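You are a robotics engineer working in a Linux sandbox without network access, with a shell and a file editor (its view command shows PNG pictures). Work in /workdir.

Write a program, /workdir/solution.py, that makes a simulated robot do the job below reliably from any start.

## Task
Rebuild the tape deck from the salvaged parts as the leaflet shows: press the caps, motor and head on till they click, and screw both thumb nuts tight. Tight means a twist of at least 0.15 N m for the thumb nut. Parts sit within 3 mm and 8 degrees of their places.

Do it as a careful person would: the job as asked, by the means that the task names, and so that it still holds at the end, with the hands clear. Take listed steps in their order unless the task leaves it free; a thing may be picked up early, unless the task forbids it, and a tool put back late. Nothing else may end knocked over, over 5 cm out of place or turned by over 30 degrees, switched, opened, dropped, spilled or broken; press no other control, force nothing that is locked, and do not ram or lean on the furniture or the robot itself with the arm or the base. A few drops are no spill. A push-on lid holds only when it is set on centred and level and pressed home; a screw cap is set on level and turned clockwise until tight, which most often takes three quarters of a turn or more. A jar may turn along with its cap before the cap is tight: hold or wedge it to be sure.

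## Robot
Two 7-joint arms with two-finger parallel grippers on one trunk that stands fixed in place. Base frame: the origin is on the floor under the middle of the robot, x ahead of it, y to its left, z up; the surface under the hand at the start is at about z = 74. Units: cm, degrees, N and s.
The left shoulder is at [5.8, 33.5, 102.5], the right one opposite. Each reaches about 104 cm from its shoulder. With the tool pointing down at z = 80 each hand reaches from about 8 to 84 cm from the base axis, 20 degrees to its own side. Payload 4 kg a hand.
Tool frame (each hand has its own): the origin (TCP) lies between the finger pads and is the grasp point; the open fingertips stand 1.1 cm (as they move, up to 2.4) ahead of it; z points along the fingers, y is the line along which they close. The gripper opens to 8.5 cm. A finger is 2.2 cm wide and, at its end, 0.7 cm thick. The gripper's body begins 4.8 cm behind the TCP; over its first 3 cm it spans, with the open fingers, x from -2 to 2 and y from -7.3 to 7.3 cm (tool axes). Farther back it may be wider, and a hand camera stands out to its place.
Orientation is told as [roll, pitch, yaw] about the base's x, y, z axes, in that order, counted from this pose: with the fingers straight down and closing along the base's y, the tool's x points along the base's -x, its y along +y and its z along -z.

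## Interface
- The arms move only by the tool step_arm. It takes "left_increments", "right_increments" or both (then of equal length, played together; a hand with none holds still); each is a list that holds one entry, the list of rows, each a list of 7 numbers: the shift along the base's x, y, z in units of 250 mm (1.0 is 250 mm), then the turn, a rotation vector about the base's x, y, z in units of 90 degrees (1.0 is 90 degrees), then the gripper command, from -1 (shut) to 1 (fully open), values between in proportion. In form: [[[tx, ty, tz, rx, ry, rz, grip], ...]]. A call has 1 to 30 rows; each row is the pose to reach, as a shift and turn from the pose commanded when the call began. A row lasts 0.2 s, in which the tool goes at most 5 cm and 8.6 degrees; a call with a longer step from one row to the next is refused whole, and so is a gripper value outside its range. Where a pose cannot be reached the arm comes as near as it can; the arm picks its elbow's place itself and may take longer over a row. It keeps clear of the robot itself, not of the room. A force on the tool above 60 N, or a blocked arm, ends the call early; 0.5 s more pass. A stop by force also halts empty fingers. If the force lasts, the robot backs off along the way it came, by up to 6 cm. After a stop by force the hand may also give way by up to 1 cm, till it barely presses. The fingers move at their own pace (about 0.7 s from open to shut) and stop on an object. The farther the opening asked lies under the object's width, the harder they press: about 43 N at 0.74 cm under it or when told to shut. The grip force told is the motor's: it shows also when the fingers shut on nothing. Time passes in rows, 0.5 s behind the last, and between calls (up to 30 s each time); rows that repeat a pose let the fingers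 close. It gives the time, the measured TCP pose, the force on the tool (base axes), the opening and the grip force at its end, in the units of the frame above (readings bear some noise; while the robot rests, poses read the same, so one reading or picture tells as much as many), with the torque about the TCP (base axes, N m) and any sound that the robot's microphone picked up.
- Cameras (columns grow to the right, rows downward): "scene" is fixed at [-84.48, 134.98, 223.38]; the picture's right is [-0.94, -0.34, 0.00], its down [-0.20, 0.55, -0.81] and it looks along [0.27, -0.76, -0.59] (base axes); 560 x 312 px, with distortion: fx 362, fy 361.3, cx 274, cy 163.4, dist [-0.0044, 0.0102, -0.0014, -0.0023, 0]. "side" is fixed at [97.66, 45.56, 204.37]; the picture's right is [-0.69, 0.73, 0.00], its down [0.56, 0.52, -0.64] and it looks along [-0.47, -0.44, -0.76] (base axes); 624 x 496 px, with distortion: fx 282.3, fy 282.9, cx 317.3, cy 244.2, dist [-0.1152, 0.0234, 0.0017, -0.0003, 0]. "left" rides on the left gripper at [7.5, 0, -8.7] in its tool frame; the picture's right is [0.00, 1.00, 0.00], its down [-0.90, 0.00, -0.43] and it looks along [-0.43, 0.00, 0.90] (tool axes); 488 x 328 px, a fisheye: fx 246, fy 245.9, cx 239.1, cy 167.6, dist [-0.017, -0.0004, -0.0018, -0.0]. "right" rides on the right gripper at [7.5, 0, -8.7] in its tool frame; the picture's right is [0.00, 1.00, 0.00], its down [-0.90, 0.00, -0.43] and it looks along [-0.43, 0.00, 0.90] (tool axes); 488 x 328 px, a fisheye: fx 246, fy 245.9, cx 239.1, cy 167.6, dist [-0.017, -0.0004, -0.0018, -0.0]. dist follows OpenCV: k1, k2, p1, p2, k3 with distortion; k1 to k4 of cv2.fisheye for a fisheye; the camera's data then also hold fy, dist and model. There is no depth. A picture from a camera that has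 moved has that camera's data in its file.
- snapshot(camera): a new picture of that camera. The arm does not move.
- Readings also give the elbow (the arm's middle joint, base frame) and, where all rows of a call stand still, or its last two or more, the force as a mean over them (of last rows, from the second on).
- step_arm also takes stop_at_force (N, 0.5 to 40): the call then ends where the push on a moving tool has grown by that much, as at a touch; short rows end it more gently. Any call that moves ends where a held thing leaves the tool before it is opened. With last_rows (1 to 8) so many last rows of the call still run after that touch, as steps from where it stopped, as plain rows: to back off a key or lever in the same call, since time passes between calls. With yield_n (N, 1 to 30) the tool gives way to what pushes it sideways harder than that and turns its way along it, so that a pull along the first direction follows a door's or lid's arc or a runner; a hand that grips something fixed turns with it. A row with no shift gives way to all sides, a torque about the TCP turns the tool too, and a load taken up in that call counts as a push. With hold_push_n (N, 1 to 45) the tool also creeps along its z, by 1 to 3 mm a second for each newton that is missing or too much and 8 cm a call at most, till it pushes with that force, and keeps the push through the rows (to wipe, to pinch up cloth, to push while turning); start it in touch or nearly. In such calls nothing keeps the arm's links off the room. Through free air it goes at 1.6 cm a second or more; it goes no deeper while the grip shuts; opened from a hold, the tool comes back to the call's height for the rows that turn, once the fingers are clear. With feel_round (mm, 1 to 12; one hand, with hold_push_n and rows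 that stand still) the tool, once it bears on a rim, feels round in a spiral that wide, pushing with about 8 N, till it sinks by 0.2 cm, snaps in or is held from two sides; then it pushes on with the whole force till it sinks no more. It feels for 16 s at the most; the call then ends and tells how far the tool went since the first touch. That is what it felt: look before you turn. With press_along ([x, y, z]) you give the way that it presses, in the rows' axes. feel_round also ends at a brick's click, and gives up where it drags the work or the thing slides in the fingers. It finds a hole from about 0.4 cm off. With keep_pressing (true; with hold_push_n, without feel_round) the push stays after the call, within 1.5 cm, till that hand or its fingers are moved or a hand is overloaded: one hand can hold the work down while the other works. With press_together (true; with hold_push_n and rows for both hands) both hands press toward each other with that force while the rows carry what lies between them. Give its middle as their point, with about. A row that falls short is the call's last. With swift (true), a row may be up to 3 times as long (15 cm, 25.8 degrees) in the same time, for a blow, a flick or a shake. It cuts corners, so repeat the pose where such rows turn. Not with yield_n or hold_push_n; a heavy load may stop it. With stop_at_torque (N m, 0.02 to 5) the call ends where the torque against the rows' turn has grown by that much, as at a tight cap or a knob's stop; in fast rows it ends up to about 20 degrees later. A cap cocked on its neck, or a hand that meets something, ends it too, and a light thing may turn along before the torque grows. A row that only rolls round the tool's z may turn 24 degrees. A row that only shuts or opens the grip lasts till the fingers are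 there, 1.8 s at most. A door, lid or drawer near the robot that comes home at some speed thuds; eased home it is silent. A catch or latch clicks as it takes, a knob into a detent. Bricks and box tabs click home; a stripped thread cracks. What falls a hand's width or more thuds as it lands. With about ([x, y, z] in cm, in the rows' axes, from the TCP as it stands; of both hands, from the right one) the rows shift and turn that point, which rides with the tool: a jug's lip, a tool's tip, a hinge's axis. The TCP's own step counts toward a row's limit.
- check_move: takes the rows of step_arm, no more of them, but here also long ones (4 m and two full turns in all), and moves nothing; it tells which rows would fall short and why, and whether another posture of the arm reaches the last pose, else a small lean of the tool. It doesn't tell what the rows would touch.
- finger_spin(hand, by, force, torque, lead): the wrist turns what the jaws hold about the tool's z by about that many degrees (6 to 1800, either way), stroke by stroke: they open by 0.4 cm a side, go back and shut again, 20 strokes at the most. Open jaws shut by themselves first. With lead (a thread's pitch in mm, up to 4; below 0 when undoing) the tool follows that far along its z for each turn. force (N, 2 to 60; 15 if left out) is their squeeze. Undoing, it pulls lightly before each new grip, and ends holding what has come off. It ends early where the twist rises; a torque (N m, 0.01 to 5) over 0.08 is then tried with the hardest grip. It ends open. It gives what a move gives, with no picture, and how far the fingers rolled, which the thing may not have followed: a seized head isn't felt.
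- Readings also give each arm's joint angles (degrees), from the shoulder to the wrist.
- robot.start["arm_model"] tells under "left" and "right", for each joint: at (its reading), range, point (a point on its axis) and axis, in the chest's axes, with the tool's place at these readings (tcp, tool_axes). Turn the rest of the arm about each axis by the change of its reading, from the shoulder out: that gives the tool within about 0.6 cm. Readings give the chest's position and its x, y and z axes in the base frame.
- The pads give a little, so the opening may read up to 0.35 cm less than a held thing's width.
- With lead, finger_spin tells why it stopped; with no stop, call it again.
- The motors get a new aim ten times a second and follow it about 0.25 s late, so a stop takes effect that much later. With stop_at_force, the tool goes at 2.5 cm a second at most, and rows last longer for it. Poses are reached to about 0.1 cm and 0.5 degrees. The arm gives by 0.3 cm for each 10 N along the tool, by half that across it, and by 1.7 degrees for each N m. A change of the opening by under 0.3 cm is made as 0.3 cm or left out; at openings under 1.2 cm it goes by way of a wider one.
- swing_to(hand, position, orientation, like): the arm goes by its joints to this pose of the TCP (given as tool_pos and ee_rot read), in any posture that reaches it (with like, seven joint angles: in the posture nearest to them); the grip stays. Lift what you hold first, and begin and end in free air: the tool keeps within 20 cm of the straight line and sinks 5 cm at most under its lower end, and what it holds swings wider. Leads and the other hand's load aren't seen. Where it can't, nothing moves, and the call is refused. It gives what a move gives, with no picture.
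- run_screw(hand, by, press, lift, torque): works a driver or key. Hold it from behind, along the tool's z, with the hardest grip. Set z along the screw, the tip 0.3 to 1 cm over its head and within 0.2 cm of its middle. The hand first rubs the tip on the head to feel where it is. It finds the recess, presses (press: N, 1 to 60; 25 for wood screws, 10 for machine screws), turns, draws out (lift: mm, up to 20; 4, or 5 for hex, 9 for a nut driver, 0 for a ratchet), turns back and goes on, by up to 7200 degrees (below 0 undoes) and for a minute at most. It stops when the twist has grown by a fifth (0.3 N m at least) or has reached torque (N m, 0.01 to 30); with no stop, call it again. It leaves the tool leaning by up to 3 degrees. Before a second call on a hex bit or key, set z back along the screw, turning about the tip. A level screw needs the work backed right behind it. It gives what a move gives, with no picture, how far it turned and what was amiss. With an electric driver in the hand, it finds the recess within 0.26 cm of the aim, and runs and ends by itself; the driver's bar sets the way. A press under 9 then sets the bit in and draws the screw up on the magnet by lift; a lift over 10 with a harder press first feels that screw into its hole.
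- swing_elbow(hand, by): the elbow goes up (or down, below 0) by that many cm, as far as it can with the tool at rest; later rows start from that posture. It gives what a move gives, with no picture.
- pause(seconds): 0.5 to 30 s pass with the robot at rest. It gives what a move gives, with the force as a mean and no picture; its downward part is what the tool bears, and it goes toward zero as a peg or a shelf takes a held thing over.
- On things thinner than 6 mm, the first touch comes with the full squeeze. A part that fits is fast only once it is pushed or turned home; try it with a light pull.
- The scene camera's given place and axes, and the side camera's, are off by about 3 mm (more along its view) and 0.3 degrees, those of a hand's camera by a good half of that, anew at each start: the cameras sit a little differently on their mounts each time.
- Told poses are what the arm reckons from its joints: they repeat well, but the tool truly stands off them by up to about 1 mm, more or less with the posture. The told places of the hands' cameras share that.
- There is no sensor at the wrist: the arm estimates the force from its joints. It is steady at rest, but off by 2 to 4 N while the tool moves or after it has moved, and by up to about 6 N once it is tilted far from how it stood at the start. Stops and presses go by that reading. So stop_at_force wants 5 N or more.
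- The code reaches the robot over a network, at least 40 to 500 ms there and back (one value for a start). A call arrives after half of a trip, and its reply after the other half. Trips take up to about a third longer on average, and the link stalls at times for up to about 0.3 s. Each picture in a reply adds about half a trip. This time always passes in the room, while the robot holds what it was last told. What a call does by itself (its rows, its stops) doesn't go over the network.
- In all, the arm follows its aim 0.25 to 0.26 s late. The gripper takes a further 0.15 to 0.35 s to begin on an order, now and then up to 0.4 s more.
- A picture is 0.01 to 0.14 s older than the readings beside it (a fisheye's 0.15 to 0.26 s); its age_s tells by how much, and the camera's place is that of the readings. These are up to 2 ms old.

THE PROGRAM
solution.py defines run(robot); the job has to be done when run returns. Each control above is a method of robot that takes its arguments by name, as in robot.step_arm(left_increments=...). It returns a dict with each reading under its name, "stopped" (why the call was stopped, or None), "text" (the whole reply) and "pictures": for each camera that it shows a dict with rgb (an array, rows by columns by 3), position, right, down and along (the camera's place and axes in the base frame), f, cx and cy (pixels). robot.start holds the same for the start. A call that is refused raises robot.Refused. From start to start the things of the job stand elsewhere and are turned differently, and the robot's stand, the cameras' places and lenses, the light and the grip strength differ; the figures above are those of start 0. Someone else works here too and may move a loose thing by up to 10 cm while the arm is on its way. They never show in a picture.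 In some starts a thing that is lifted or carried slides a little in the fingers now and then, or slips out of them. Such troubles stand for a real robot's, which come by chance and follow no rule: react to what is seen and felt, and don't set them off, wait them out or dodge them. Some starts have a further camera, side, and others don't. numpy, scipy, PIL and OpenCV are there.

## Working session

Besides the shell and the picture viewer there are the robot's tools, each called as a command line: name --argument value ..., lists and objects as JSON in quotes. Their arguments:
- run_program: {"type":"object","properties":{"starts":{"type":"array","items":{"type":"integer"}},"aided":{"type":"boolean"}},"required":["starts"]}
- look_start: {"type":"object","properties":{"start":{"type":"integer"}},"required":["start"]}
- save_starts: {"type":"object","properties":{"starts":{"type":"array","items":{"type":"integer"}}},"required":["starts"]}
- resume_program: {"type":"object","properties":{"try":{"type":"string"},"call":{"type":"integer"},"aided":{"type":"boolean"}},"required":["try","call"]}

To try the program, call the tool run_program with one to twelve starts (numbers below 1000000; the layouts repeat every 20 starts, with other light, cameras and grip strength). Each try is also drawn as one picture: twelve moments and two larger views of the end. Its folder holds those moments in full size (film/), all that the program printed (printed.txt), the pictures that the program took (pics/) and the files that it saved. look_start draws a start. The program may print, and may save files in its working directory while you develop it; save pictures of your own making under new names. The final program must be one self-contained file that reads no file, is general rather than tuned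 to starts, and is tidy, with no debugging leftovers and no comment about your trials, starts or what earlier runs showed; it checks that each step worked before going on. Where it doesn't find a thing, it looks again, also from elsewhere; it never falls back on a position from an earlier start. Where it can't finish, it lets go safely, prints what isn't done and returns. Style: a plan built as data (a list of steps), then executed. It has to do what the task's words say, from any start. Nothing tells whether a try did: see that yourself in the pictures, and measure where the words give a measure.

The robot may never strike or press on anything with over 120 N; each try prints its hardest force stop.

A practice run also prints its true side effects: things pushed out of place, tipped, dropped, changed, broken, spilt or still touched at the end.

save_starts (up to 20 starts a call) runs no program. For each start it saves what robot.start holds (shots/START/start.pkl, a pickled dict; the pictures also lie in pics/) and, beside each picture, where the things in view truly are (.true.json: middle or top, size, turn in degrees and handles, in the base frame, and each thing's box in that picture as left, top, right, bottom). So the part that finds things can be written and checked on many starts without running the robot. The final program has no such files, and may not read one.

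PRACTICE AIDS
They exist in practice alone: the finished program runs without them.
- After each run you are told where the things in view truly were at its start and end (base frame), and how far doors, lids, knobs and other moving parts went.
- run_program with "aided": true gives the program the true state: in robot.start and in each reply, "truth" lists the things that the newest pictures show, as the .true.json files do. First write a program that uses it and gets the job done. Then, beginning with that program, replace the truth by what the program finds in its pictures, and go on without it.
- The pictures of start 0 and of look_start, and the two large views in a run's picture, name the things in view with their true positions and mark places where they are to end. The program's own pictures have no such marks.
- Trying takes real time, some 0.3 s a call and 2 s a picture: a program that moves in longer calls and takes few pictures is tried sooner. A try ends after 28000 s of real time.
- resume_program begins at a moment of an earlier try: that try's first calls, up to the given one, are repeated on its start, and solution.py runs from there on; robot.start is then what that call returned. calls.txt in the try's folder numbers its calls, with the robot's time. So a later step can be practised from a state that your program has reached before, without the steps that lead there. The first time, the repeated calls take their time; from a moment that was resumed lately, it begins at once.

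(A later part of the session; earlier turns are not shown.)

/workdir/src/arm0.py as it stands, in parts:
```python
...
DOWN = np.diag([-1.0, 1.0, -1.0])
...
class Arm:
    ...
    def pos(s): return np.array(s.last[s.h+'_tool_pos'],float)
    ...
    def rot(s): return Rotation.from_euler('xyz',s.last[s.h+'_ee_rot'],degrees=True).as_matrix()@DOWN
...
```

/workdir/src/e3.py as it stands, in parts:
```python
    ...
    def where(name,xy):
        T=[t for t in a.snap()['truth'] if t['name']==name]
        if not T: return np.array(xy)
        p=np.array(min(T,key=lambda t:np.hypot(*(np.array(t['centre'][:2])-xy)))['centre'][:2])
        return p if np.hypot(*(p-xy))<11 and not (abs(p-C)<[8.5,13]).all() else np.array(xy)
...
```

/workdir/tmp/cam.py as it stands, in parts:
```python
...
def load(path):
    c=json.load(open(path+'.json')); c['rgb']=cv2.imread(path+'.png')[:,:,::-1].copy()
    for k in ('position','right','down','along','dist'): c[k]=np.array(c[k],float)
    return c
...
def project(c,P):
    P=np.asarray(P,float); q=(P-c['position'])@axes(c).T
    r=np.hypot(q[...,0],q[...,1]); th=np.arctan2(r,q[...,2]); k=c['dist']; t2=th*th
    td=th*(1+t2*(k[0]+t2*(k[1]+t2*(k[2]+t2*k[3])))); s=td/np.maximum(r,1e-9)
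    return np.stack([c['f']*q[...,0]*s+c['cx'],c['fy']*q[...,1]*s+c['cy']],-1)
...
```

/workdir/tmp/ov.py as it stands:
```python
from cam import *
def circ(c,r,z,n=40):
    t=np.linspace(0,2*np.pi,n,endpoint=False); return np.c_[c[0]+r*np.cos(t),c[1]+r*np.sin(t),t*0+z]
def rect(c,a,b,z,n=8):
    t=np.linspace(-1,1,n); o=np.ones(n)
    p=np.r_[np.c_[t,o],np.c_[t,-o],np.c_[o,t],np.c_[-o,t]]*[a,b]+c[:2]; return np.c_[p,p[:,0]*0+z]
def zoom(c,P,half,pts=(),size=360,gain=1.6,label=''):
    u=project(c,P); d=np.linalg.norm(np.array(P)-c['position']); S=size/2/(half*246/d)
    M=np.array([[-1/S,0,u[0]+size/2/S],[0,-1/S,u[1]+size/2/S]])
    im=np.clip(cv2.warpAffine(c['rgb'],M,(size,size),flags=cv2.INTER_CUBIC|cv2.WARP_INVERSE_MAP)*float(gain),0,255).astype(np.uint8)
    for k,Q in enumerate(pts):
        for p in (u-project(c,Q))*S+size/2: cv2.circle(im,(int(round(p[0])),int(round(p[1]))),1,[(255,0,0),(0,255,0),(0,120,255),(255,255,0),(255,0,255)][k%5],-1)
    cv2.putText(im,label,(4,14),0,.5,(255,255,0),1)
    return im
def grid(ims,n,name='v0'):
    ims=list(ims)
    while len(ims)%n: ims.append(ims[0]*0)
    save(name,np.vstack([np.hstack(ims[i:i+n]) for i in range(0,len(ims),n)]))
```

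```bash
cd /workdir
cd tmp && cat > v.py <<'E'
from ov import *
import pickle,glob
np.set_printoptions(precision=2,suppress=True,linewidth=170)
def A(c): return {k:(np.array(v,float) if k in('position','right','down','along','dist') else v) for k,v in c.items()}
def stat(c):
    g=np.log(cv2.GaussianBlur(c['rgb'].astype(np.float32),(0,0),1)+4); a=g[...,0]-g[...,1]; b=g[...,2]-g[...,1]; L=g[...,1]
    m=(a<-.08)&(b<.1)&(L>3.6); m[200:]=0
    for _ in range(3):
        ma,mb=np.median(a[m]),np.median(b[m]); m=(np.hypot(a-ma,b-mb)<.1)&(L>3.6); m[200:]=0
    return np.array([ma,mb,np.exp(np.median(L[m])),a[m].std(),b[m].std()])
for s in (0,6,13,15):
    log,T=pickle.load(open(f'../runs/008_start{s}/log.pkl','rb'))
    for h in ('left','right'):
        S=np.array([stat(A(c)) for tag,hh,r,c in log if hh==h]); print(s,h,S.mean(0),S.std(0))
print(np.array([np.r_[stat(load(f'../shots/{s}/pics/000_left')),stat(load(f'../shots/{s}/pics/000_right'))] for s in range(20)]))
# finger outline on the plane x=1.1 (tool)
ims=[]
for f in ('009_start16/pics/190_right','009_start16/pics/217_right','009_start16/pics/153_right','009_start16/pics/000_right'):
    c=load('../runs/'+f); c.update(position=np.array([7.5,0,-8.75]),right=np.array([0,1.,0]),down=np.array([-.9015,0,-.4327]),along=np.array([-.4327,0,.9015]))
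    Y,Z=np.meshgrid(np.arange(-9,9,.025),np.arange(-8,4,.025)); m=project(c,np.stack([Y*0+1.1,Y,Z],-1)).astype(np.float32)
    im=np.clip(cv2.remap(c['rgb'],m[...,0],m[...,1],cv2.INTER_CUBIC)*2.5,0,255).astype(np.uint8)
    im[::40,::4]=(255,0,0); im[::4,::40]=(255,0,0); im[320]=(255,255,0); im[:,360]=(255,255,0); ims.append(im)
grid(ims,2)
E
python3 v.py
```

```text
0 left [nan nan nan nan nan] [nan nan nan nan nan]
0 right [-0.09 -0.19 98.83  0.02  0.02] [0.12 0.09 7.93 0.01 0.  ]
6 left [nan nan nan nan nan] [nan nan nan nan nan]
6 right [-0.11 -0.13 87.29  0.02  0.01] [0.   0.   4.68 0.   0.  ]
13 left [nan nan nan nan nan] [nan nan nan nan nan]
13 right [nan nan nan nan nan] [nan nan nan nan nan]
15 left [ -0.07  -0.2  100.18   0.02   0.01] [0.   0.   5.09 0.   0.  ]
15 right [-0.14 -0.15 98.82  0.02  0.01] [0.   0.   7.95 0.   0.  ]
[[ -0.07   0.02  77.28   0.03   0.05  -0.06  -0.16 111.57   0.02   0.01]
 [ -0.08  -0.16 113.29   0.02   0.01  -0.08  -0.14 122.72   0.02   0.01]
 [ -0.06  -0.19 104.75   0.02   0.01  -0.07  -0.16 101.28   0.02   0.01]
 [ -0.2   -0.4   78.32   0.05   0.04  -0.06  -0.2  116.26   0.02   0.01]
 [ -0.05  -0.17 105.     0.02   0.01  -0.08  -0.15 120.47   0.02   0.01]
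 [ -0.06  -0.2   86.04   0.02   0.01  -0.1   -0.17 102.97   0.02   0.01]
 [ -0.4   -0.43  61.94   0.04   0.03  -0.1   -0.13  93.56   0.02   0.01]
 [ -0.27  -0.41  79.79   0.04   0.03  -0.33  -0.39  91.58   0.04   0.03]
 [ -0.05  -0.2   90.51   0.02   0.01  -0.08  -0.21  91.08   0.02   0.01]
 [ -0.07  -0.19  90.92   0.02   0.01  -0.08  -0.03  69.73   0.02   0.06]
 [ -0.07  -0.22  92.32   0.02   0.01    nan    nan    nan    nan    nan]
 [ -0.1   -0.19 134.12   0.02   0.01  -0.08  -0.19 132.44   0.02   0.01]
 [ -0.08  -0.21 102.79   0.02   0.01  -0.1   -0.18 106.58   0.02   0.01]
 [  0.07  -0.09 126.24   0.03   0.03  -0.44  -0.52  80.22   0.05   0.02]
 [ -0.32  -0.44  87.74   0.05   0.03  -0.06  -0.21 105.13   0.02   0.01]
 [ -0.06  -0.2  102.65   0.02   0.01  -0.14  -0.15 102.48   0.02   0.01]
 [ -0.48  -0.51  68.51   0.05   0.02  -0.19  -0.35  91.11   0.04   0.04]
 [ -0.17  -0.36  89.79   0.06   0.04  -0.08  -0.16 111.43   0.02   0.01]
 [ -0.08  -0.2   93.36   0.02   0.01  -0.55  -0.63  80.67   0.04   0.02]
 [ -0.08  -0.14 101.16   0.02   0.01  -0.09  -0.14 104.59   0.02   0.01]]
numpy/_core/fromnumeric.py:3860: RuntimeWarning: Mean of empty slice.
  return _methods._mean(a, axis=axis, dtype=dtype,
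numpy/_core/_methods.py:144: RuntimeWarning: invalid value encountered in divide
  ret = ret.dtype.type(ret / rcount)
numpy/_core/_methods.py:222: RuntimeWarning: Degrees of freedom <= 0 for slice
  ret = _var(a, axis=axis, dtype=dtype, out=out, ddof=ddof,
numpy/_core/_methods.py:180: RuntimeWarning: invalid value encountered in divide
  arrmean = um.true_divide(arrmean, div, out=arrmean,
numpy/_core/_methods.py:214: RuntimeWarning: invalid value encountered in divide
  ret = ret.dtype.type(ret / rcount)
```

View /workdir/tmp/v0.png

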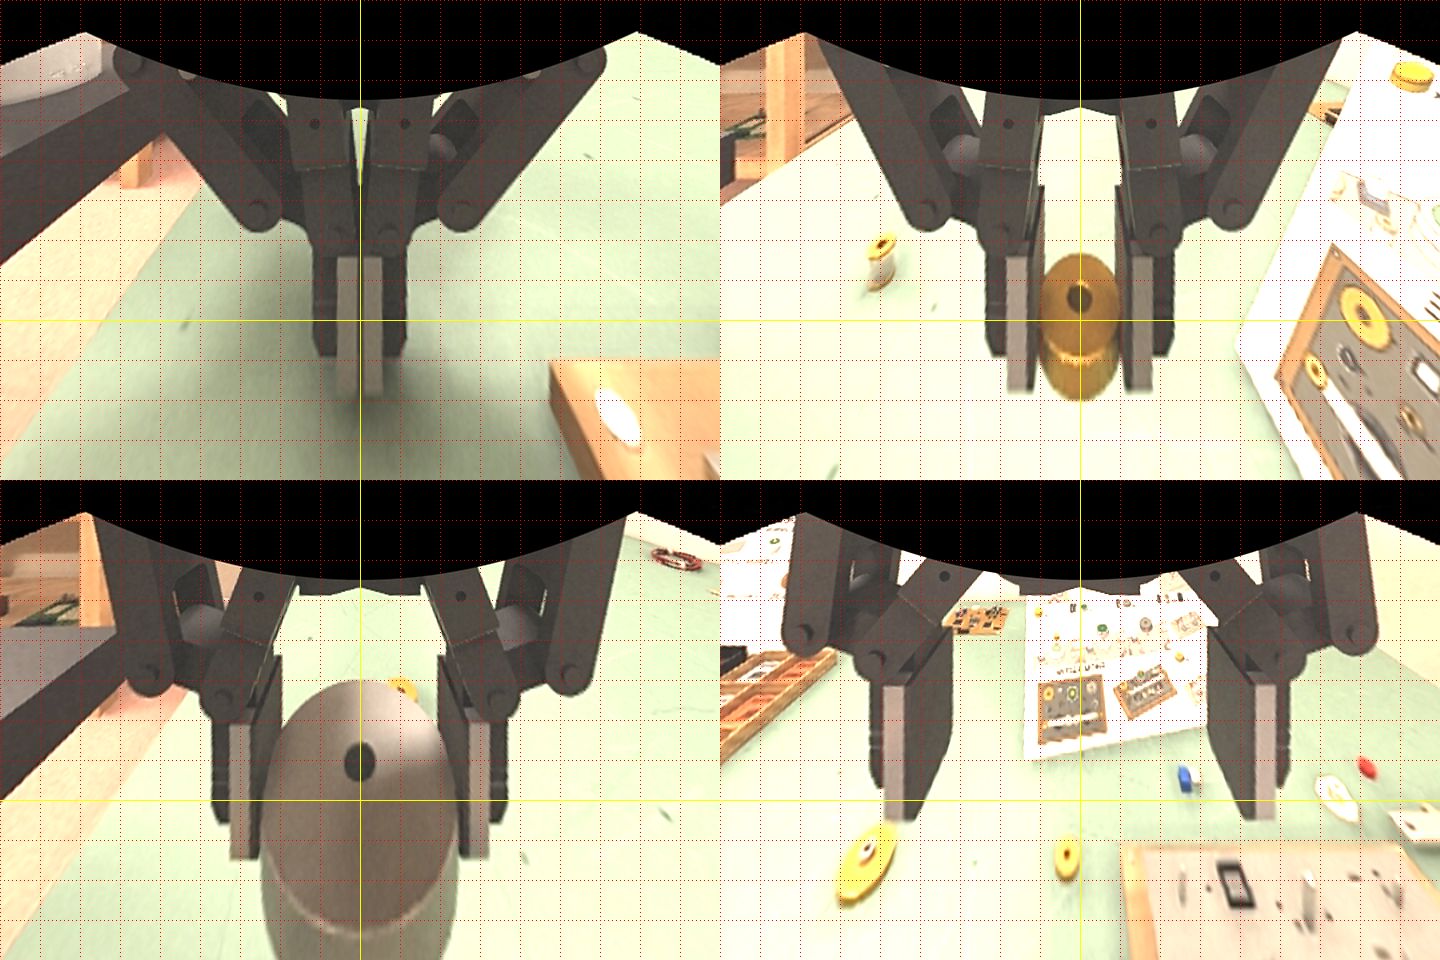

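```bash
cd /workdir && python3 - <<'E'
import pickle,numpy as np,sys
sys.path.insert(0,'src')
from arm0 import *
np.set_printoptions(precision=4,suppress=True)
for s in (0,6):
    log,T=pickle.load(open(f'runs/008_start{s}/log.pkl','rb'))
    for tag,h,r,c in log[:1]+log[-1:]:
        R=Rotation.from_euler('xyz',r[h+'_ee_rot'],degrees=True).as_matrix()@DOWN
        print((np.array(c['position'])-r[h+'_tool_pos'])@R,np.array(c['along'])@R,np.array(c['right'])@R,c['f'],c['cx'],c['cy'],c['dist'],c['rgb'].shape,[k for k in c],c['position'],c['along'])
for s in range(20):
    st=pickle.load(open(f'shots/{s}/start.pkl','rb')); print(s,list(st['pictures']),[(round(st['pictures'][h]['f']),st['pictures'][h]['rgb'].shape[:2],st['pictures'][h].get('model')) for h in ('left','right')],st['left_tool_pos'],st['right_tool_pos'],st['chest position'],st['left_ee_rot'])
sys.path.insert(0,'tmp')
cs,P,kind=pickle.load(open('tmp/ba.pkl','rb'))
print([tuple(float(x) for x in (p[:2]-[52.02,.15]).round(2)) for p in P])
E
cd tmp; python3 -c "
from ov import *
import pickle
cs,P,kind=pickle.load(open('ba.pkl','rb'))
ims=[zoom(cs[i],[49.2,1,76.65],2.5,[np.array([[52.02-2.63,1.42+d,76.65] for d in (-.375,0,.375)]+[[49.02,.53+d,76.65] for d in (-.375,0,.375)])]) for i in (6,13,18)]
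for n in ('134_left','139_left'):
    c=load('../runs/010_start16/pics/'+n); ims.append(zoom(c,[62.5,29 if n[2]=='4' else 22,75.8],7,gain=1.3))
c=load('../runs/010_start16/pics/108_left'); ims.append(zoom(c,[62.5,29,75.8],14,gain=1.3))
c=load('../runs/010_start16/pics/051_left'); ims.append(zoom(c,[62.5,24,75.8],8,gain=1.3))
ims.append(zoom(cs[22],[62.5,29,75.8],12,gain=1.3))
grid(ims,4)"
```

```text
[ 7.39 -0.   -8.73] [-0.4321 -0.0014  0.9019] [0.0007 1.     0.0019] 246.0 239.1 167.6 [-0.017  -0.0004 -0.0018 -0.    ] (328, 488, 3) ['position', 'right', 'down', 'along', 'f', 'cx', 'cy', 'fy', 'dist', 'model', 'age_s', 'rgb'] [ 64.05  29.59 106.7 ] [ 0.0014  0.4321 -0.9019]
[ 7.5     0.0547 -8.7601] [-0.4296  0.0019  0.903 ] [ 0.0007  1.     -0.0017] 246.0 239.1 167.6 [-0.017  -0.0004 -0.0018 -0.    ] (328, 488, 3) ['position', 'right', 'down', 'along', 'f', 'cx', 'cy', 'fy', 'dist', 'model', 'age_s', 'rgb'] [44.7  -1.19 90.77] [ 0.0003 -0.4296 -0.903 ]
[ 7.5261  0.239  -8.7165] [-0.4306  0.0004  0.9026] [-0.0013  1.     -0.0012] 246.0 239.1 167.6 [-0.017  -0.0004 -0.0018 -0.    ] (328, 488, 3) ['position', 'right', 'down', 'along', 'f', 'cx', 'cy', 'fy', 'dist', 'model', 'age_s', 'rgb'] [ 63.85  24.47 106.69] [-0.0005  0.429  -0.9033]
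[ 7.6295 -0.0119 -8.7667] [-0.4298 -0.0019  0.9029] [-0.0005  1.      0.0018] 246.0 239.1 167.6 [-0.017  -0.0004 -0.0018 -0.    ] (328, 488, 3) ['position', 'right', 'down', 'along', 'f', 'cx', 'cy', 'fy', 'dist', 'model', 'age_s', 'rgb'] [63.56 -8.32 90.78] [-0.0027 -0.433  -0.9014]
0 ['scene', 'right', 'left', 'side'] [(246, (328, 488), 'fisheye'), (246, (328, 488), 'fisheye')] [50.3, 20.58, 105.69] [41.36, -20.07, 111.84] [-0.0, -0.02, 102.47] [0.0, -0.1, 0.0]
1 ['scene', 'right', 'left', 'side'] [(246, (328, 488), 'fisheye'), (246, (328, 488), 'fisheye')] [48.43, 44.15, 109.54] [37.35, -4.48, 104.1] [-0.02, 0.01, 102.49] [0.0, 0.0, 0.0]
2 ['scene', 'right', 'left', 'side'] [(246, (328, 488), 'fisheye'), (246, (328, 488), 'fisheye')] [44.53, 11.25, 106.66] [44.62, -31.02, 105.56] [0.0, -0.02, 102.47] [0.0, 0.1, 0.0]
3 ['scene', 'right', 'left', 'side'] [(246, (328, 488), 'fisheye'), (246, (328, 488), 'fisheye')] [47.29, 42.99, 103.69] [37.45, -3.7, 109.97] [-0.0, 0.0, 102.48] [0.0, 0.0, 0.1]
4 ['scene', 'right', 'left', 'side'] [(246, (328, 488), 'fisheye'), (246, (328, 488), 'fisheye')] [51.81, 16.33, 101.47] [46.28, -28.49, 103.25] [-0.0, 0.01, 102.47] [0.2, 0.0, 0.0]
5 ['scene', 'right', 'left', 'side'] [(246, (328, 488), 'fisheye'), (246, (328, 488), 'fisheye')] [45.53, 29.65, 103.76] [37.34, -4.31, 103.0] [0.01, -0.0, 102.5] [0.0, -0.1, 0.0]
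6 ['scene', 'right', 'left', 'side'] [(246, (328, 488), 'fisheye'), (246, (328, 488), 'fisheye')] [42.53, 17.49, 107.09] [43.42, -15.15, 108.8] [-0.01, 0.02, 102.49] [0.0, 0.0, 0.0]
7 ['scene', 'right', 'left', 'side'] [(246, (328, 488), 'fisheye'), (246, (328, 488), 'fisheye')] [44.16, 12.77, 108.33] [43.28, -32.91, 112.22] [-0.0, 0.02, 102.48] [0.0, 0.0, 0.0]
8 ['scene', 'right', 'left', 'side'] [(246, (328, 488), 'fisheye'), (246, (328, 488), 'fisheye')] [43.19, 15.68, 108.34] [41.9, -18.96, 110.25] [-0.01, 0.02, 102.48] [0.0, 0.0, 0.0]
9 ['scene', 'right', 'left', 'side'] [(246, (328, 488), 'fisheye'), (246, (328, 488), 'fisheye')] [50.12, 21.07, 104.54] [44.64, -10.94, 105.08] [-0.0, -0.02, 102.46] [-0.1, 0.1, 0.1]
10 ['scene', 'right', 'left', 'side'] [(246, (328, 488), 'fisheye'), (246, (328, 488), 'fisheye')] [43.67, 14.47, 106.2] [49.27, -22.96, 101.64] [-0.0, -0.0, 102.48] [0.0, -0.2, 0.1]
11 ['scene', 'right', 'left', 'side'] [(246, (328, 488), 'fisheye'), (246, (328, 488), 'fisheye')] [44.32, 31.53, 110.98] [43.6, -14.6, 108.39] [0.0, 0.01, 102.48] [0.0, -0.1, 0.1]
12 ['scene', 'right', 'left', 'side'] [(246, (328, 488), 'fisheye'), (246, (328, 488), 'fisheye')] [47.25, 26.82, 108.74] [43.73, -14.2, 107.61] [-0.01, -0.0, 102.47] [0.0, 0.0, 0.0]
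13 ['scene', 'right', 'left', 'side'] [(246, (328, 488), 'fisheye'), (246, (328, 488), 'fisheye')] [48.85, 39.31, 110.85] [37.58, -1.71, 105.2] [-0.02, 0.01, 102.48] [0.0, 0.0, 0.0]
14 ['scene', 'right', 'left', 'side'] [(246, (328, 488), 'fisheye'), (246, (328, 488), 'fisheye')] [49.31, 22.83, 102.45] [44.43, -11.57, 105.82] [0.01, 0.0, 102.47] [0.0, 0.0, 0.0]
15 ['scene', 'right', 'left', 'side'] [(246, (328, 488), 'fisheye'), (246, (328, 488), 'fisheye')] [49.81, 21.68, 101.73] [41.87, -19.02, 108.98] [-0.01, 0.0, 102.48] [-0.1, 0.0, 0.1]
16 ['scene', 'right', 'left', 'side'] [(246, (328, 488), 'fisheye'), (246, (328, 488), 'fisheye')] [41.97, 18.84, 110.93] [41.66, -19.42, 109.2] [-0.02, 0.01, 102.47] [-0.1, -0.1, 0.1]
17 ['scene', 'right', 'left', 'side'] [(246, (328, 488), 'fisheye'), (246, (328, 488), 'fisheye')] [50.12, 20.98, 103.37] [50.09, -20.93, 101.7] [0.01, 0.0, 102.48] [0.0, -0.1, 0.1]
18 ['scene', 'right', 'left', 'side'] [(246, (328, 488), 'fisheye'), (246, (328, 488), 'fisheye')] [42.84, 16.73, 105.7] [48.09, -25.34, 107.14] [-0.01, -0.01, 102.5] [0.0, 0.0, 0.1]
19 ['scene', 'right', 'left', 'side'] [(246, (328, 488), 'fisheye'), (246, (328, 488), 'fisheye')] [44.31, 12.2, 105.03] [48.6, -24.25, 101.58] [-0.01, 0.0, 102.47] [0.0, 0.0, 0.0]
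[(6.99, 9.39), (5.99, 9.24), (4.71, 2.56), (4.28, -0.49), (5.27, -1.42), (6.17, -7.33), (-0.06, -7.68), (-1.51, -0.36), (-2.09, 1.86), (-3.6, -2.32), (-2.89, -10.91), (-4.3, -9.13), (-6.58, 4.29), (6.77, 7.03), (3.05, 5.3), (-0.21, 3.32), (-2.46, 4.98), (-3.49, 0.98), (-3.17, 0.26), (2.42, -4.8), (1.39, -3.69), (0.61, -5.02), (0.9, -8.78), (-1.79, -9.48), (-5.39, -4.5), (-5.92, 6.7)]
```

View /workdir/tmp/v0.png

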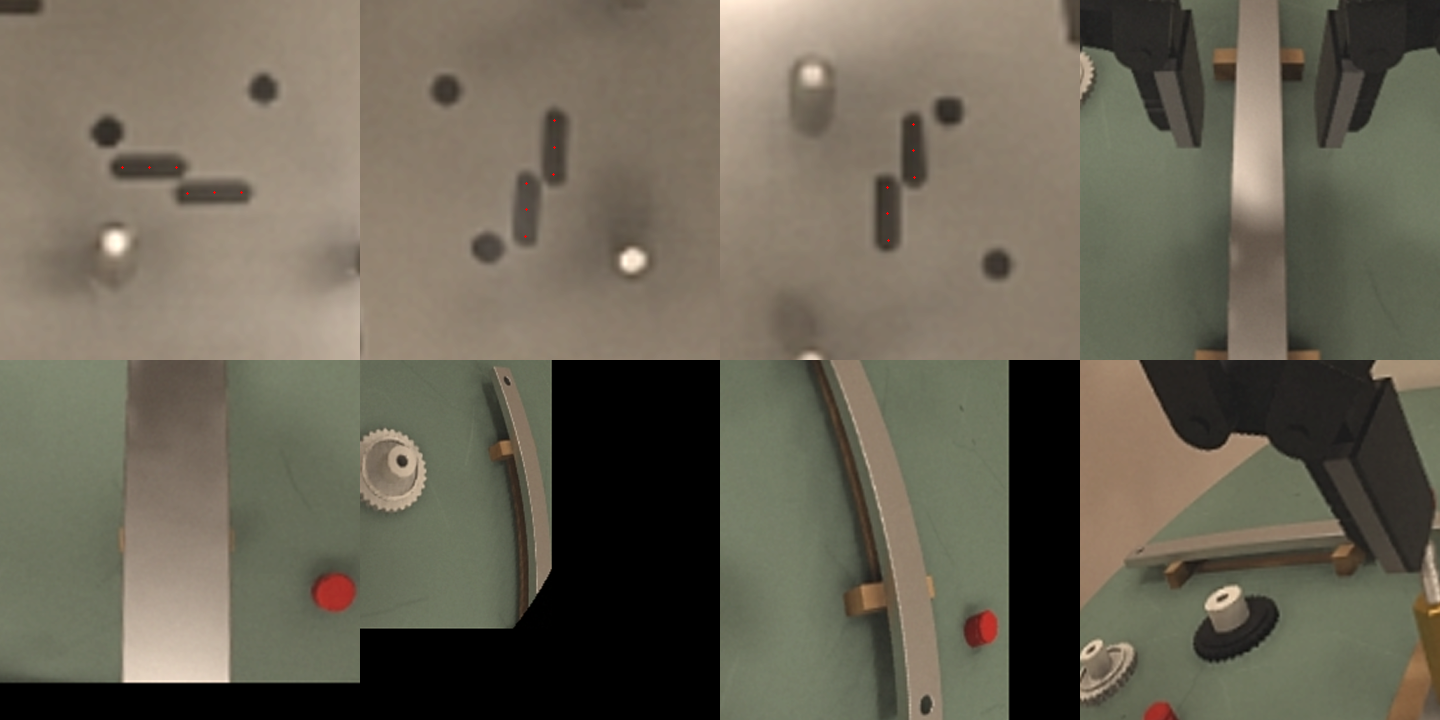

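```bash
mkdir -p /workdir/src/old && cd /workdir/src && mv e1.py e2.py e3.py old/ && cat > p1_base.py <<'E'
"""Rebuilds the tape deck from its loose parts, in the order of the leaflet.

The hand cameras map the bench, find the chassis and calibrate themselves on the marks of
its plate. PLAN is then worked off: each part is looked at closely, picked, turned upright
or passed on by way of the bench if need be, lowered on to its seat and checked by touch.
Units are cm, degrees and N.
"""
from dataclasses import dataclass
from functools import cached_property
from itertools import product
from typing import NamedTuple

import cv2
import numpy as np
from scipy.optimize import least_squares
from scipy.spatial.transform import Rotation


# ---------------------------------------------------------------- geometry

X, Y, UP = np.eye(3)


def turn(axis, degrees):
    return cv2.Rodrigues(np.asarray(axis, float) * np.radians(degrees))[0]


def wrap(degrees):
    return (degrees + 180.0) % 360.0 - 180.0


def bearing(vector):
    return np.degrees(np.arctan2(vector[1], vector[0]))


def apart(a, b):
    """Distance between two points as seen from above."""
    return float(np.hypot(a[0] - b[0], a[1] - b[1]))


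class Pose(NamedTuple):
    pos: np.ndarray
    rot: np.ndarray = np.eye(3)

    def __call__(self, points):
        return np.asarray(points, float) @ self.rot.T + self.pos

    def __matmul__(self, other):
        return Pose(self(other.pos), self.rot @ other.rot)

    def inverse(self):
        return Pose(-self.pos @ self.rot, self.rot.T)

    def shifted(self, by):
        return Pose(self.pos + by, self.rot)


class Solid(NamedTuple):
    """A box, or a cylinder round its z, with the materials of its sides and ends."""
    pose: Pose
    half: np.ndarray
    round: bool
    side: str = ''
    end: str = ''

    def at(self, pose):
        return self._replace(pose=pose @ self.pose)

    def corners(self):
        return self.pose(np.array(list(product((-1, 1), repeat=3))) * self.half)

    def distance(self, points):
        local = np.abs((points - self.pose.pos) @ self.pose.rot)
        out = local - self.half
        if self.round:
            out[..., :2] = (np.hypot(local[..., 0], local[..., 1]) - self.half[0])[..., None]
            out = out[..., 1:]
        return np.linalg.norm(np.maximum(out, 0), axis=-1) + np.minimum(out.max(-1), 0)


def block(size_x, size_y, low, high, side='', end='', at=(0, 0)):
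    middle = Pose(np.array([*at, (low + high) / 2], float))
    return Solid(middle, np.array([size_x, size_y, high - low]) / 2, False, side, end or side)


def disc(radius, low, high, side='', end='', at=(0, 0)):
    return block(2 * radius, 2 * radius, low, high, side, end, at)._replace(round=True)


def bore(radius, height, at=(0, 0)):
    return disc(radius, -0.01, height + 0.01, 'hole', at=at)


def placed(solids, pose):
    return [solid.at(pose) for solid in solids]


# ---------------------------------------------------------------- the kit, as the leaflet shows it

class Kind(NamedTuple):
    """A part in its own frame: z up as it sits in the deck, the origin in its underside."""
    name: str
    solids: tuple
    grips: tuple            # (width, lowest, highest) of each stretch that the jaws may hold
    height: float           # of the face that is pressed or felt
    lies: bool = False      # comes lying on its side

    @property
    def radius(self):
        return max(solid.half[1] for solid in self.solids)

    @property
    def length(self):
        return max(solid.pose.pos[2] + solid.half[2] for solid in self.solids)


IDLER = Kind('idler gear', (disc(1.65, 0, .5, 'cream'), disc(.8, .5, 2., 'cream'), bore(.32, 2.)),
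             ((1.6, .5, 2.),), 2.)
REEL = Kind('reel table', (disc(2.45, 0, .5, 'black'), disc(2.1, .5, .8, 'black'),
                           disc(1.1, .8, 2.2, 'white'), bore(.33, 2.2)), ((2.2, .8, 2.2),), 2.2)
REEL_CAP = Kind('reel cap', (disc(.8, 0, 1.3, 'red'),), ((1.6, 0, 1.3),), 1.3)
MOTOR = Kind('motor', (disc(1.25, 0, .4, 'black'), disc(1.24, .4, 2.8, 'steel'),
                       disc(.1, 2.8, 3.6, 'steel')), ((2.5, 0, 2.8),), 2.8, lies=True)
CAM = Kind('cam gear', (disc(2.25, 0, .6, 'white'), disc(1.8, .6, .9, 'white'),
                        disc(.85, .9, 2.1, 'white'), bore(.33, 2.1)), ((1.7, .9, 2.1),), 2.1)
FLYWHEEL = Kind('flywheel', (disc(2.4, 0, 1.2, 'brass'), disc(.7, 1.2, 2.2, 'steel'), bore(.33, 2.2)),
                ((4.8, 0, 1.2), (1.4, 1.2, 2.2)), 2.2)
HEAD = Kind('audio head', (block(1.6, 1.6, 0, 1.3, 'blue'), block(1.5, 1.5, 1.3, 2.6, 'steel')),
            ((1.6, 0, 2.6),), 2.6, lies=True)
PINCH = Kind('pinch roller', (disc(.95, 0, 2.1, 'black'), bore(.3, 2.1)), ((1.9, 0, 2.1),), 2.1)
GUIDE = Kind('guide roller', (disc(.75, 0, .25, 'brass'), disc(.68, .25, 2.15, 'white'),
                              disc(.75, 2.15, 2.4, 'brass'), bore(.29, 2.4)), ((1.5, 0, 2.4),), 2.4)
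LOWER_DRUM = Kind('lower drum', (disc(2.7, 0, 1.8, 'steel'), bore(.44, 1.8)), ((5.4, 0, 1.8),), 1.8)
UPPER_DRUM = Kind('upper drum', (disc(2.7, 0, 1.55, 'steel'), disc(2., 1.55, 1.6, 'green'),
                                 bore(.44, 1.6)), ((5.4, 0, 1.6),), 1.6)
DRUM_CAP = Kind('drum cap', (disc(1.1, 0, 1.4, 'yellow'),), ((2.2, 0, 1.4),), 1.4)
BRACE = Kind('cross brace', (block(26, 2, 0, .8, 'steel'), bore(.36, .8, (-11.9, 0)),
                             bore(.36, .8, (11.9, 0))), ((2., 0, .8),), .8)
NUT = Kind('thumb nut', (disc(.8, 0, .3, 'brass'), disc(1.27, .3, 1.4, 'brass'), bore(.33, 1.4)),
           ((2.5, 0, 1.4),), 1.4)


class Step(NamedTuple):
    """One part and its seat in the chassis frame (origin: the middle of the plate's top)."""
    kind: Kind
    seat: tuple             # where the part's origin ends
    rim: float              # height of the pin's tip or the socket's rim
    finish: str             # 'rest', 'click' or 'screw'


PLAN = [
    Step(IDLER, (-4, 1.8, 0), 2.1, 'rest'),
    Step(IDLER, (-4, -1.8, 0), 2.1, 'rest'),
    Step(REEL, (-4, 6.2, 0), 3.15, 'rest'),
    Step(REEL, (-4, -6.2, 0), 3.15, 'rest'),
    Step(REEL_CAP, (-4, 6.2, 2.25), 3.15, 'click'),
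    Step(REEL_CAP, (-4, -6.2, 2.25), 3.15, 'click'),
    Step(MOTOR, (0, 10.6, 0), .7, 'click'),
    Step(CAM, (5.4, 9.5, 0), 2.2, 'rest'),
    Step(FLYWHEEL, (5.5, -10, 0), 3., 'rest'),
    Step(HEAD, (6.2, -4.9, 0), .7, 'click'),
    Step(PINCH, (.45, -9.85, 0), 2.4, 'rest'),
    Step(GUIDE, (1.8, 5.8, 0), 2.55, 'rest'),
    Step(GUIDE, (1.8, -4.8, 0), 2.55, 'rest'),
    Step(LOWER_DRUM, (4.4, .5, 0), 4.45, 'rest'),
    Step(UPPER_DRUM, (4.4, .5, 1.8), 4.45, 'rest'),
    Step(DRUM_CAP, (4.4, .5, 3.45), 4.45, 'click'),
    Step(BRACE, (-4, 0, 3.9), 5.9, 'rest'),
    Step(NUT, (-4, 11.9, 4.7), 5.9, 'screw'),
    Step(NUT, (-4, -11.9, 4.7), 5.9, 'screw'),
]
KINDS = list({step.kind.name: step.kind for step in PLAN}.values())

PLATE_HEIGHT = 2.6
BOARD = block(19.6, 29.6, -PLATE_HEIGHT, -1.3)
CHASSIS = (
    [BOARD, block(17, 26, -1.3, 0), disc(1.6, 0, .7, at=(0, 10.6)),
     block(2.25, 2.25, 0, .7, at=(6.2, -4.9))]
    + [disc(radius, 0, top, at=(-4, y)) for y in (-11.9, 11.9) for radius, top in ((.6, 3.9), (.25, 5.9))]
    + [disc(.3, 0, step.rim, at=step.seat[:2]) for step in PLAN if step.seat[2] == 0 and step.rim > 1])
CRADLE = [block(1.2, 4.2, -1.4, 0, at=(x, 0)) for x in (-6.5, 6.5)] + [block(13, 1.6, -1.4, -.8)]

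# Dark marks on the plate: x, y and half the length of a slot (0 for a dot).
MARKS = np.array([
    (6.99, 9.39, 0), (5.99, 9.24, 0), (4.71, 2.56, 0), (4.28, -.49, 0), (5.27, -1.42, 0),
    (6.17, -7.33, 0), (-.06, -7.68, 0), (-1.51, -.36, 0), (-3.6, -2.32, 0), (-2.89, -10.91, 0),
    (-4.3, -9.13, 0), (-6.58, 4.29, 0), (6.77, 7.03, .375), (3.05, 5.3, .375), (-.21, 3.32, .375),
    (-2.46, 4.98, .375), (2.42, -4.8, .375), (1.39, -3.69, .375), (.61, -5.02, .375),
    (.9, -8.78, .375), (-1.79, -9.48, .375), (-5.39, -4.5, .375), (-5.92, 6.7, .375)])


# ---------------------------------------------------------------- the gripper's shape

def fingertip(opening):
    """How far the fingertips stand ahead of the TCP."""
    return np.sqrt(5.7 ** 2 - (opening / 2 - .6) ** 2) - 3.28


def finger_solids(opening):
    """Pads, ribs, knuckles and links in the tool frame."""
    tip, gap, solids = fingertip(opening), opening / 2, []
    for inner, outer, wide, low, high in ((gap, gap + .75, 2.2, tip - .8, tip),
                                          (gap, gap + 1.4, 2.2, tip - 3.8, tip - .8),
                                          (gap, min(gap + 3.5, 7.3), 3.2, tip - 5.2, tip - 3.8),
                                          (min(gap, 1.6), min(gap + 5.2, 7.3), 3.9, -5.2, tip - 5.2)):
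        solids += [block(wide, outer - inner, low, high, at=(0, side * (inner + outer) / 2))
                   for side in (-1, 1)]
    return solids + [block(4, 14.6, -7.8, -5.2)]
E
cat > p2_view.py <<'E'


# ---------------------------------------------------------------- pictures

def cast(eye, rays, solids):
    """Which face each ray meets first: 0 for none, else 1 + 3 * solid + axis of the face."""
    nearest = np.full(rays.shape[:-1], np.inf, np.float32)
    faces = np.zeros(rays.shape[:-1], np.int16)
    flat = rays.reshape(-1, 3).T
    for number, solid in enumerate(solids):
        origin = ((eye - solid.pose.pos) @ solid.pose.rot).astype(np.float32)
        way = (solid.pose.rot.T.astype(np.float32) @ flat).reshape(3, *nearest.shape)
        half = solid.half.astype(np.float32)
        with np.errstate(divide='ignore', invalid='ignore'):
            spans = {axis: (-origin[axis] / way[axis], half[axis] / np.abs(way[axis]))
                     for axis in ((2,) if solid.round else (0, 1, 2))}
            if solid.round:
                level = way[0] ** 2 + way[1] ** 2
                miss = origin[0] * way[1] - origin[1] * way[0]
                spans[0] = (-(origin[0] * way[0] + origin[1] * way[1]) / level,
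                            np.sqrt(half[0] ** 2 * level - miss ** 2) / level)
            enter = np.max([middle - span for middle, span in spans.values()], axis=0)
            leave = np.min([middle + span for middle, span in spans.values()], axis=0)
            hit = (enter < leave) & (enter > 0) & (enter < nearest)
            for axis, (middle, span) in spans.items():
                faces[hit & (middle - span == enter)] = 1 + 3 * number + axis
        nearest[hit] = enter[hit]
    return faces


def blur(image, sigma):
    return cv2.GaussianBlur(np.asarray(image, np.float32), (0, 0), sigma)


def grow(mask, pixels):
    shape = cv2.getStructuringElement(cv2.MORPH_ELLIPSE, (2 * pixels + 1,) * 2)
    return cv2.dilate(mask.astype(np.uint8), shape) > 0


def shrink(mask, pixels):
    return ~grow(~mask, pixels)


def peak(scores):
    return np.unravel_index(np.argmax(scores), scores.shape)


def lattice(half_x, half_y, step):
    """Level points round the origin; x grows with the rows and y with the columns."""
    x, y = (np.arange(-round(half / step), round(half / step) + 1) * step for half in (half_x, half_y))
    return np.stack(np.broadcast_arrays(x[:, None], y[None], 0.), -1)


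class Camera:
    """A hand's fisheye, with the correction to its told mount and the tint that it gives the bench."""

    def __init__(self, picture):
        self.focal = np.array([picture['f'], picture['fy']])
        self.centre = np.array([picture['cx'], picture['cy']])
        self.series = np.r_[np.array(picture['dist'])[3::-1], 1.]
        self.mount = np.zeros(6)
        self.tint = None
        rows, columns = picture['rgb'].shape[:2]
        offsets = (np.stack(np.meshgrid(np.arange(columns), np.arange(rows)), -1) - self.centre) / self.focal
        angle = bent = np.maximum(np.linalg.norm(offsets, axis=-1), 1e-9)
        for _ in range(6):
            angle = bent / np.polyval(self.series, angle ** 2)
        self.rays = np.dstack([offsets * (np.sin(angle) / bent)[..., None], np.cos(angle)]).astype(np.float32)
        self.lit = bent * self.focal[0] < columns / 2 - 8

    def pixels(self, local):
        off = np.maximum(np.hypot(local[..., 0], local[..., 1]), 1e-9)
        angle = np.arctan2(off, local[..., 2])
        scale = angle * np.polyval(self.series, np.minimum(angle, 1.6) ** 2) / off
        return local[..., :2] * scale[..., None] * self.focal + self.centre


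class View:
    """One picture from a hand camera, with the tool's pose and opening when it was taken."""

    def __init__(self, camera, picture, tool, opening):
        self.camera, self.tool, self.opening = camera, tool, opening
        self.rgb = np.asarray(picture['rgb'], np.float32)
        axes = np.array([picture['right'], picture['down'], picture['along']]).T
        self.told = Pose(np.array(picture['position'], float), Rotation.from_matrix(axes).as_matrix())

    @property
    def pose(self):
        mount = self.camera.mount
        return self.told @ Pose(mount[:3], turn(mount[3:], 1))

    @property
    def eye(self):
        return self.pose.pos

    def pixels(self, points):
        return self.camera.pixels(self.pose.inverse()(points))

    def rays(self, window=np.s_[:, :]):
        return self.camera.rays[window] @ self.pose.rot.T.astype(np.float32)

    def on_level(self, window, z):
        """Where the rays of some pixels meet the height z."""
        rays = self.rays(window)
        return self.eye + rays * ((z - self.eye[2]) / np.minimum(rays[..., 2:], -1e-3))

    def sample(self, image, points, smooth=cv2.INTER_LINEAR):
        at = self.pixels(points).astype(np.float32)
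        return cv2.remap(np.asarray(image, np.float32), at[..., 0], at[..., 1], smooth)

    def window(self, points, margin):
        at = self.pixels(points).reshape(-1, 2)
        size = self.rgb.shape[1::-1]
        low = np.clip(at.min(0) - margin, 0, size).astype(int)
        high = np.clip(at.max(0) + margin + 1, 0, size).astype(int)
        return np.s_[low[1]:high[1], low[0]:high[0]]

    def outline(self, solids):
        """The pixels that these solids cover."""
        covered = np.zeros(self.rgb.shape[:2], bool)
        for solid in solids:
            corners = solid.corners()
            window = self.window((corners[:, None] + corners[None]) / 2, 5)
            if covered[window].size:
                covered[window] |= cast(self.eye, self.rays(window), [solid]) > 0
        return covered

    @cached_property
    def clear(self):
        """The pixels that show the room, not the gripper or the lens's rim."""
        lit = self.camera.lit.copy()
        lit[[0, -1]] = False
        return lit & ~grow(self.outline(placed(finger_solids(self.opening), self.tool)), 3)

    def sees(self, point):
        return self.sample(self.clear, np.reshape(point, (1, -1, 3)))[0] > .99

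    @cached_property
    def colour(self):
        """Log brightness, red to green and blue to green."""
        red, green, blue = np.log(blur(self.rgb, .8) + 4).transpose(2, 0, 1)
        return np.dstack([green, red - green, blue - green])

    @cached_property
    def tone(self):
        """The colour relative to that of the bare bench round about."""
        bench = self.clear & (np.linalg.norm(self.colour[..., 1:] - self.camera.tint, axis=-1) < .07)
        usual = np.r_[np.median(self.colour[bench, 0]) if bench.any() else 4.6, self.camera.tint]
        bench = shrink(bench & (np.abs(self.colour[..., 0] - usual[0]) < .7), 2)
        near = blur(self.colour * bench[..., None], 10) + .01 * usual
        return (self.colour - near / (blur(bench, 10) + .01)[..., None]).astype(np.float32)

    @cached_property
    def bare(self):
        """The pixels that look like the bare bench."""
        light, red, blue = self.tone.transpose(2, 0, 1)
        return self.clear & (np.hypot(red, blue) < .085) & (light > -.6) & (light < .3)


def bench_tint(views, z):
    """The commonest tint of what lies below the camera."""
    tints = np.concatenate([view.colour[view.clear & (view.rays()[..., 2] < -.6)
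                                        & (view.on_level(np.s_[:, :], z)[..., 0] > 25)][:, 1:]
                            for view in views])
    counts, red, blue = np.histogram2d(*tints.T, bins=200, range=[(-1, 1)] * 2)
    row, column = peak(blur(counts, 1.5))
    return np.array([red[row], blue[column]]) + .005


# ---------------------------------------------------------------- finding the chassis

def mark_shade(points, marks):
    """1 where the plate's marks are, 0 elsewhere."""
    dx = points[..., 0, None] - marks[:, 0]
    dy = np.maximum(np.abs(points[..., 1, None] - marks[:, 1]) - marks[:, 2], 0)
    edge = np.hypot(dx, dy) - np.where(marks[:, 2] > 0, .175, .225)
    return np.clip(.5 - edge.min(-1) / .2, 0, 1).astype(np.float32)


def match_plate(view, guess):
    """Lays the pattern of marks and sockets over one view near a guess; gives (likeness, pose)."""
    step, slack = .1, 20
    face = lattice(8, 12.5, step)
    pattern = mark_shade(face, MARKS)
    for socket in CHASSIS[2:4]:
        depth = socket._replace(half=socket.half + 9 * UP).distance(face)
        pattern[(depth < 0) & (depth > -.4)] = 1
    pattern = blur(pattern, 1) - blur(pattern, 6)
    light, best = view.colour[..., 0], (0., guess)
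    for yaw in np.r_[-6:7:1.5, 174:187:1.5]:
        pose = guess @ Pose(np.zeros(3), turn(UP, yaw))
        points = pose(lattice(8 + slack * step, 12.5 + slack * step, step))
        plate = view.sample(light, points)
        dark = np.clip(blur(plate, 6) - plate, -.1, .3) * shrink(view.sample(view.clear, points) > .99, 6)
        scores = cv2.matchTemplate(dark.astype(np.float32), pattern, cv2.TM_CCOEFF_NORMED)
        row, column = peak(scores)
        if scores[row, column] > best[0]:
            best = (scores[row, column], Pose(pose([(row - slack) * step, (column - slack) * step, 0]), pose.rot))
    return best


def find_marks(view, deck):
    """The marks that a view shows near where the chassis's pose puts them: (point, pixel) pairs."""
    step, slack, found = .04, 9, []
    light = view.rgb.mean(-1)
    for x, y, long in MARKS:
        patch = deck(lattice(.48 + slack * step, .48 + long + slack * step, step) + (x, y, 0))
        if not view.sees(patch[::8, ::8]).all():
            continue
        shade = blur(mark_shade(lattice(.48, .48 + long, step), np.array([(0, 0, long)])), 1.2)
        scores = cv2.matchTemplate(view.sample(light, patch, cv2.INTER_CUBIC), -shade, cv2.TM_CCOEFF_NORMED)
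        row, column = peak(scores)
        if scores[row, column] < .82 or not (0 < row < 2 * slack and 0 < column < 2 * slack):
            continue
        lines = scores[row - 1:row + 2, column], scores[row, column - 1:column + 2]
        fine = [(a - c) / (2 * (a - 2 * b + c)) for a, b, c in lines]
        off = (np.array([row, column]) + fine - slack) * step
        found.append(((x, y, 0), view.pixels(deck([x + off[0], y + off[1], 0]))))
    return found


def calibrate(views, deck, height_doubt):
    """Fits the chassis's pose and the camera's mount to the marks; gives the pose, or None."""
    camera = views[0].camera
    doubt = np.array([.2, .2, .2, .25, .25, .25, 9, 9, height_doubt, .15, .15, 9])

    def moved(values):
        return Pose(deck.pos + values[6:9], turn(values[9:], 1) @ deck.rot)

    def misfit(values):
        camera.mount = values[:6]
        errors = [view.pixels(moved(values)(points)) - pixels for view, points, pixels in sightings]
        return np.r_[np.concatenate(errors).ravel() / .3, values / doubt]

    values = np.r_[camera.mount, np.zeros(6)]
    for _ in range(2):
        found = [(view, find_marks(view, moved(values))) for view in views]
        sightings = [(view, *map(np.array, zip(*marks))) for view, marks in found if len(marks) >= 6]
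        if len(sightings) < 3:
            return None
        fit = least_squares(misfit, values, loss='soft_l1')
        values = fit.x
        camera.mount = values[:6]
    if np.median(np.abs(fit.fun[:-len(doubt)])) > 2:
        return None
    return Pose(moved(values).pos, turn(UP, bearing(moved(values).rot[:, 0])))
E
cat > ../tmp/dev.py <<'E'
import sys,pickle,glob,json,time
src=''.join(open(f).read() for f in sorted(glob.glob('/workdir/src/p[0-9]_*.py')))
open('/workdir/tmp/_all.py','w').write(src)
from _all import *
np.set_printoptions(precision=2,suppress=True,linewidth=170)
DOWN=np.diag([-1.,1,-1])
def toolpose(r,h): return Pose(np.array(r[h+'_tool_pos'],float),Rotation.from_euler('xyz',r[h+'_ee_rot'],degrees=True).as_matrix()@DOWN)
def load8(s):
    log,T=pickle.load(open(f'/workdir/runs/008_start{s}/log.pkl','rb')); cams={}; V=[]
    for tag,h,r,c in log:
        cam=cams.setdefault(h,None) or cams.__setitem__(h,Camera(c)) or cams[h]
        v=View(cam,c,toolpose(r,h),r[h+'_width']); v.tag=tag; v.h=h; V.append(v)
    for h,cam in cams.items(): cam.tint=bench_tint([v for v in V if v.h==h and v.tag=='survey'],74)
    return V,T
def save(name,rgb,gain=1): cv2.imwrite('/workdir/tmp/'+name+'.png',np.clip(np.asarray(rgb,float)[:,:,::-1]*gain,0,255).astype(np.uint8))
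def grid(ims,n,name='v0',gain=1):
    ims=list(ims)
    while len(ims)%n: ims.append(ims[0]*0)
    save(name,np.vstack([np.hstack(ims[i:i+n]) for i in range(0,len(ims),n)]),gain)
E
cd ../tmp; cat > v.py <<'E'
from dev import *
ims=[]
for s in (0,6,13,15):
    V,T=load8(s); C=np.array([t for t in T if t['name']=='cross brace'][0]['centre'])-[10.5,29,-.8]
    for h in ('left','right'):
        t=time.time()
        vs=[v for v in V if v.h==h]; sc,deck=match_plate(vs[2],Pose(C+[.7,-1,0],turn(UP,183)))
        t1=time.time()
        d=calibrate([v for v in vs if v.tag=='cal'],deck,.3)
        print(s,h,vs[0].camera.tint,round(sc,2),deck.pos-C,round(bearing(deck.rot[:,0]),2),'->',d.pos-C,round(bearing(d.rot[:,0]),2),vs[0].camera.mount,[len(find_marks(v,d)) for v in vs if v.tag=='cal'],round(t1-t,2),round(time.time()-t1,2))
        if h=='left':
            for v in (vs[1],vs[-1]):
                im=v.rgb.copy()*1.3; im[~v.clear]*=.4; im[v.clear&~v.bare,2]=255; ims.append(im)
grid(ims,4)
E
python3 v.py
```

```text
0 left [-0.04 -0.19] 0.64 [0.  0.5 0. ] -0.0 -> [0.07 0.2  0.03] 0.03 [ 0.   -0.05 -0.34  0.08 -0.07 -0.09] [11, 15, 16, 14] 0.17 0.22Traceback (most recent call last):
  File "/workdir/tmp/v.py", line 10, in <module>
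    print(s,h,vs[0].camera.tint,round(sc,2),deck.pos-C,round(bearing(deck.rot[:,0]),2),'->',d.pos-C,round(bearing(d.rot[:,0]),2),vs[0].camera.mount,[len(find_marks(v,d)) for v in vs if v.tag=='cal'],round(t1-t,2),round(time.time()-t1,2))
                                                                                            ^^^^^
AttributeError: 'NoneType' object has no attribute 'pos'
```

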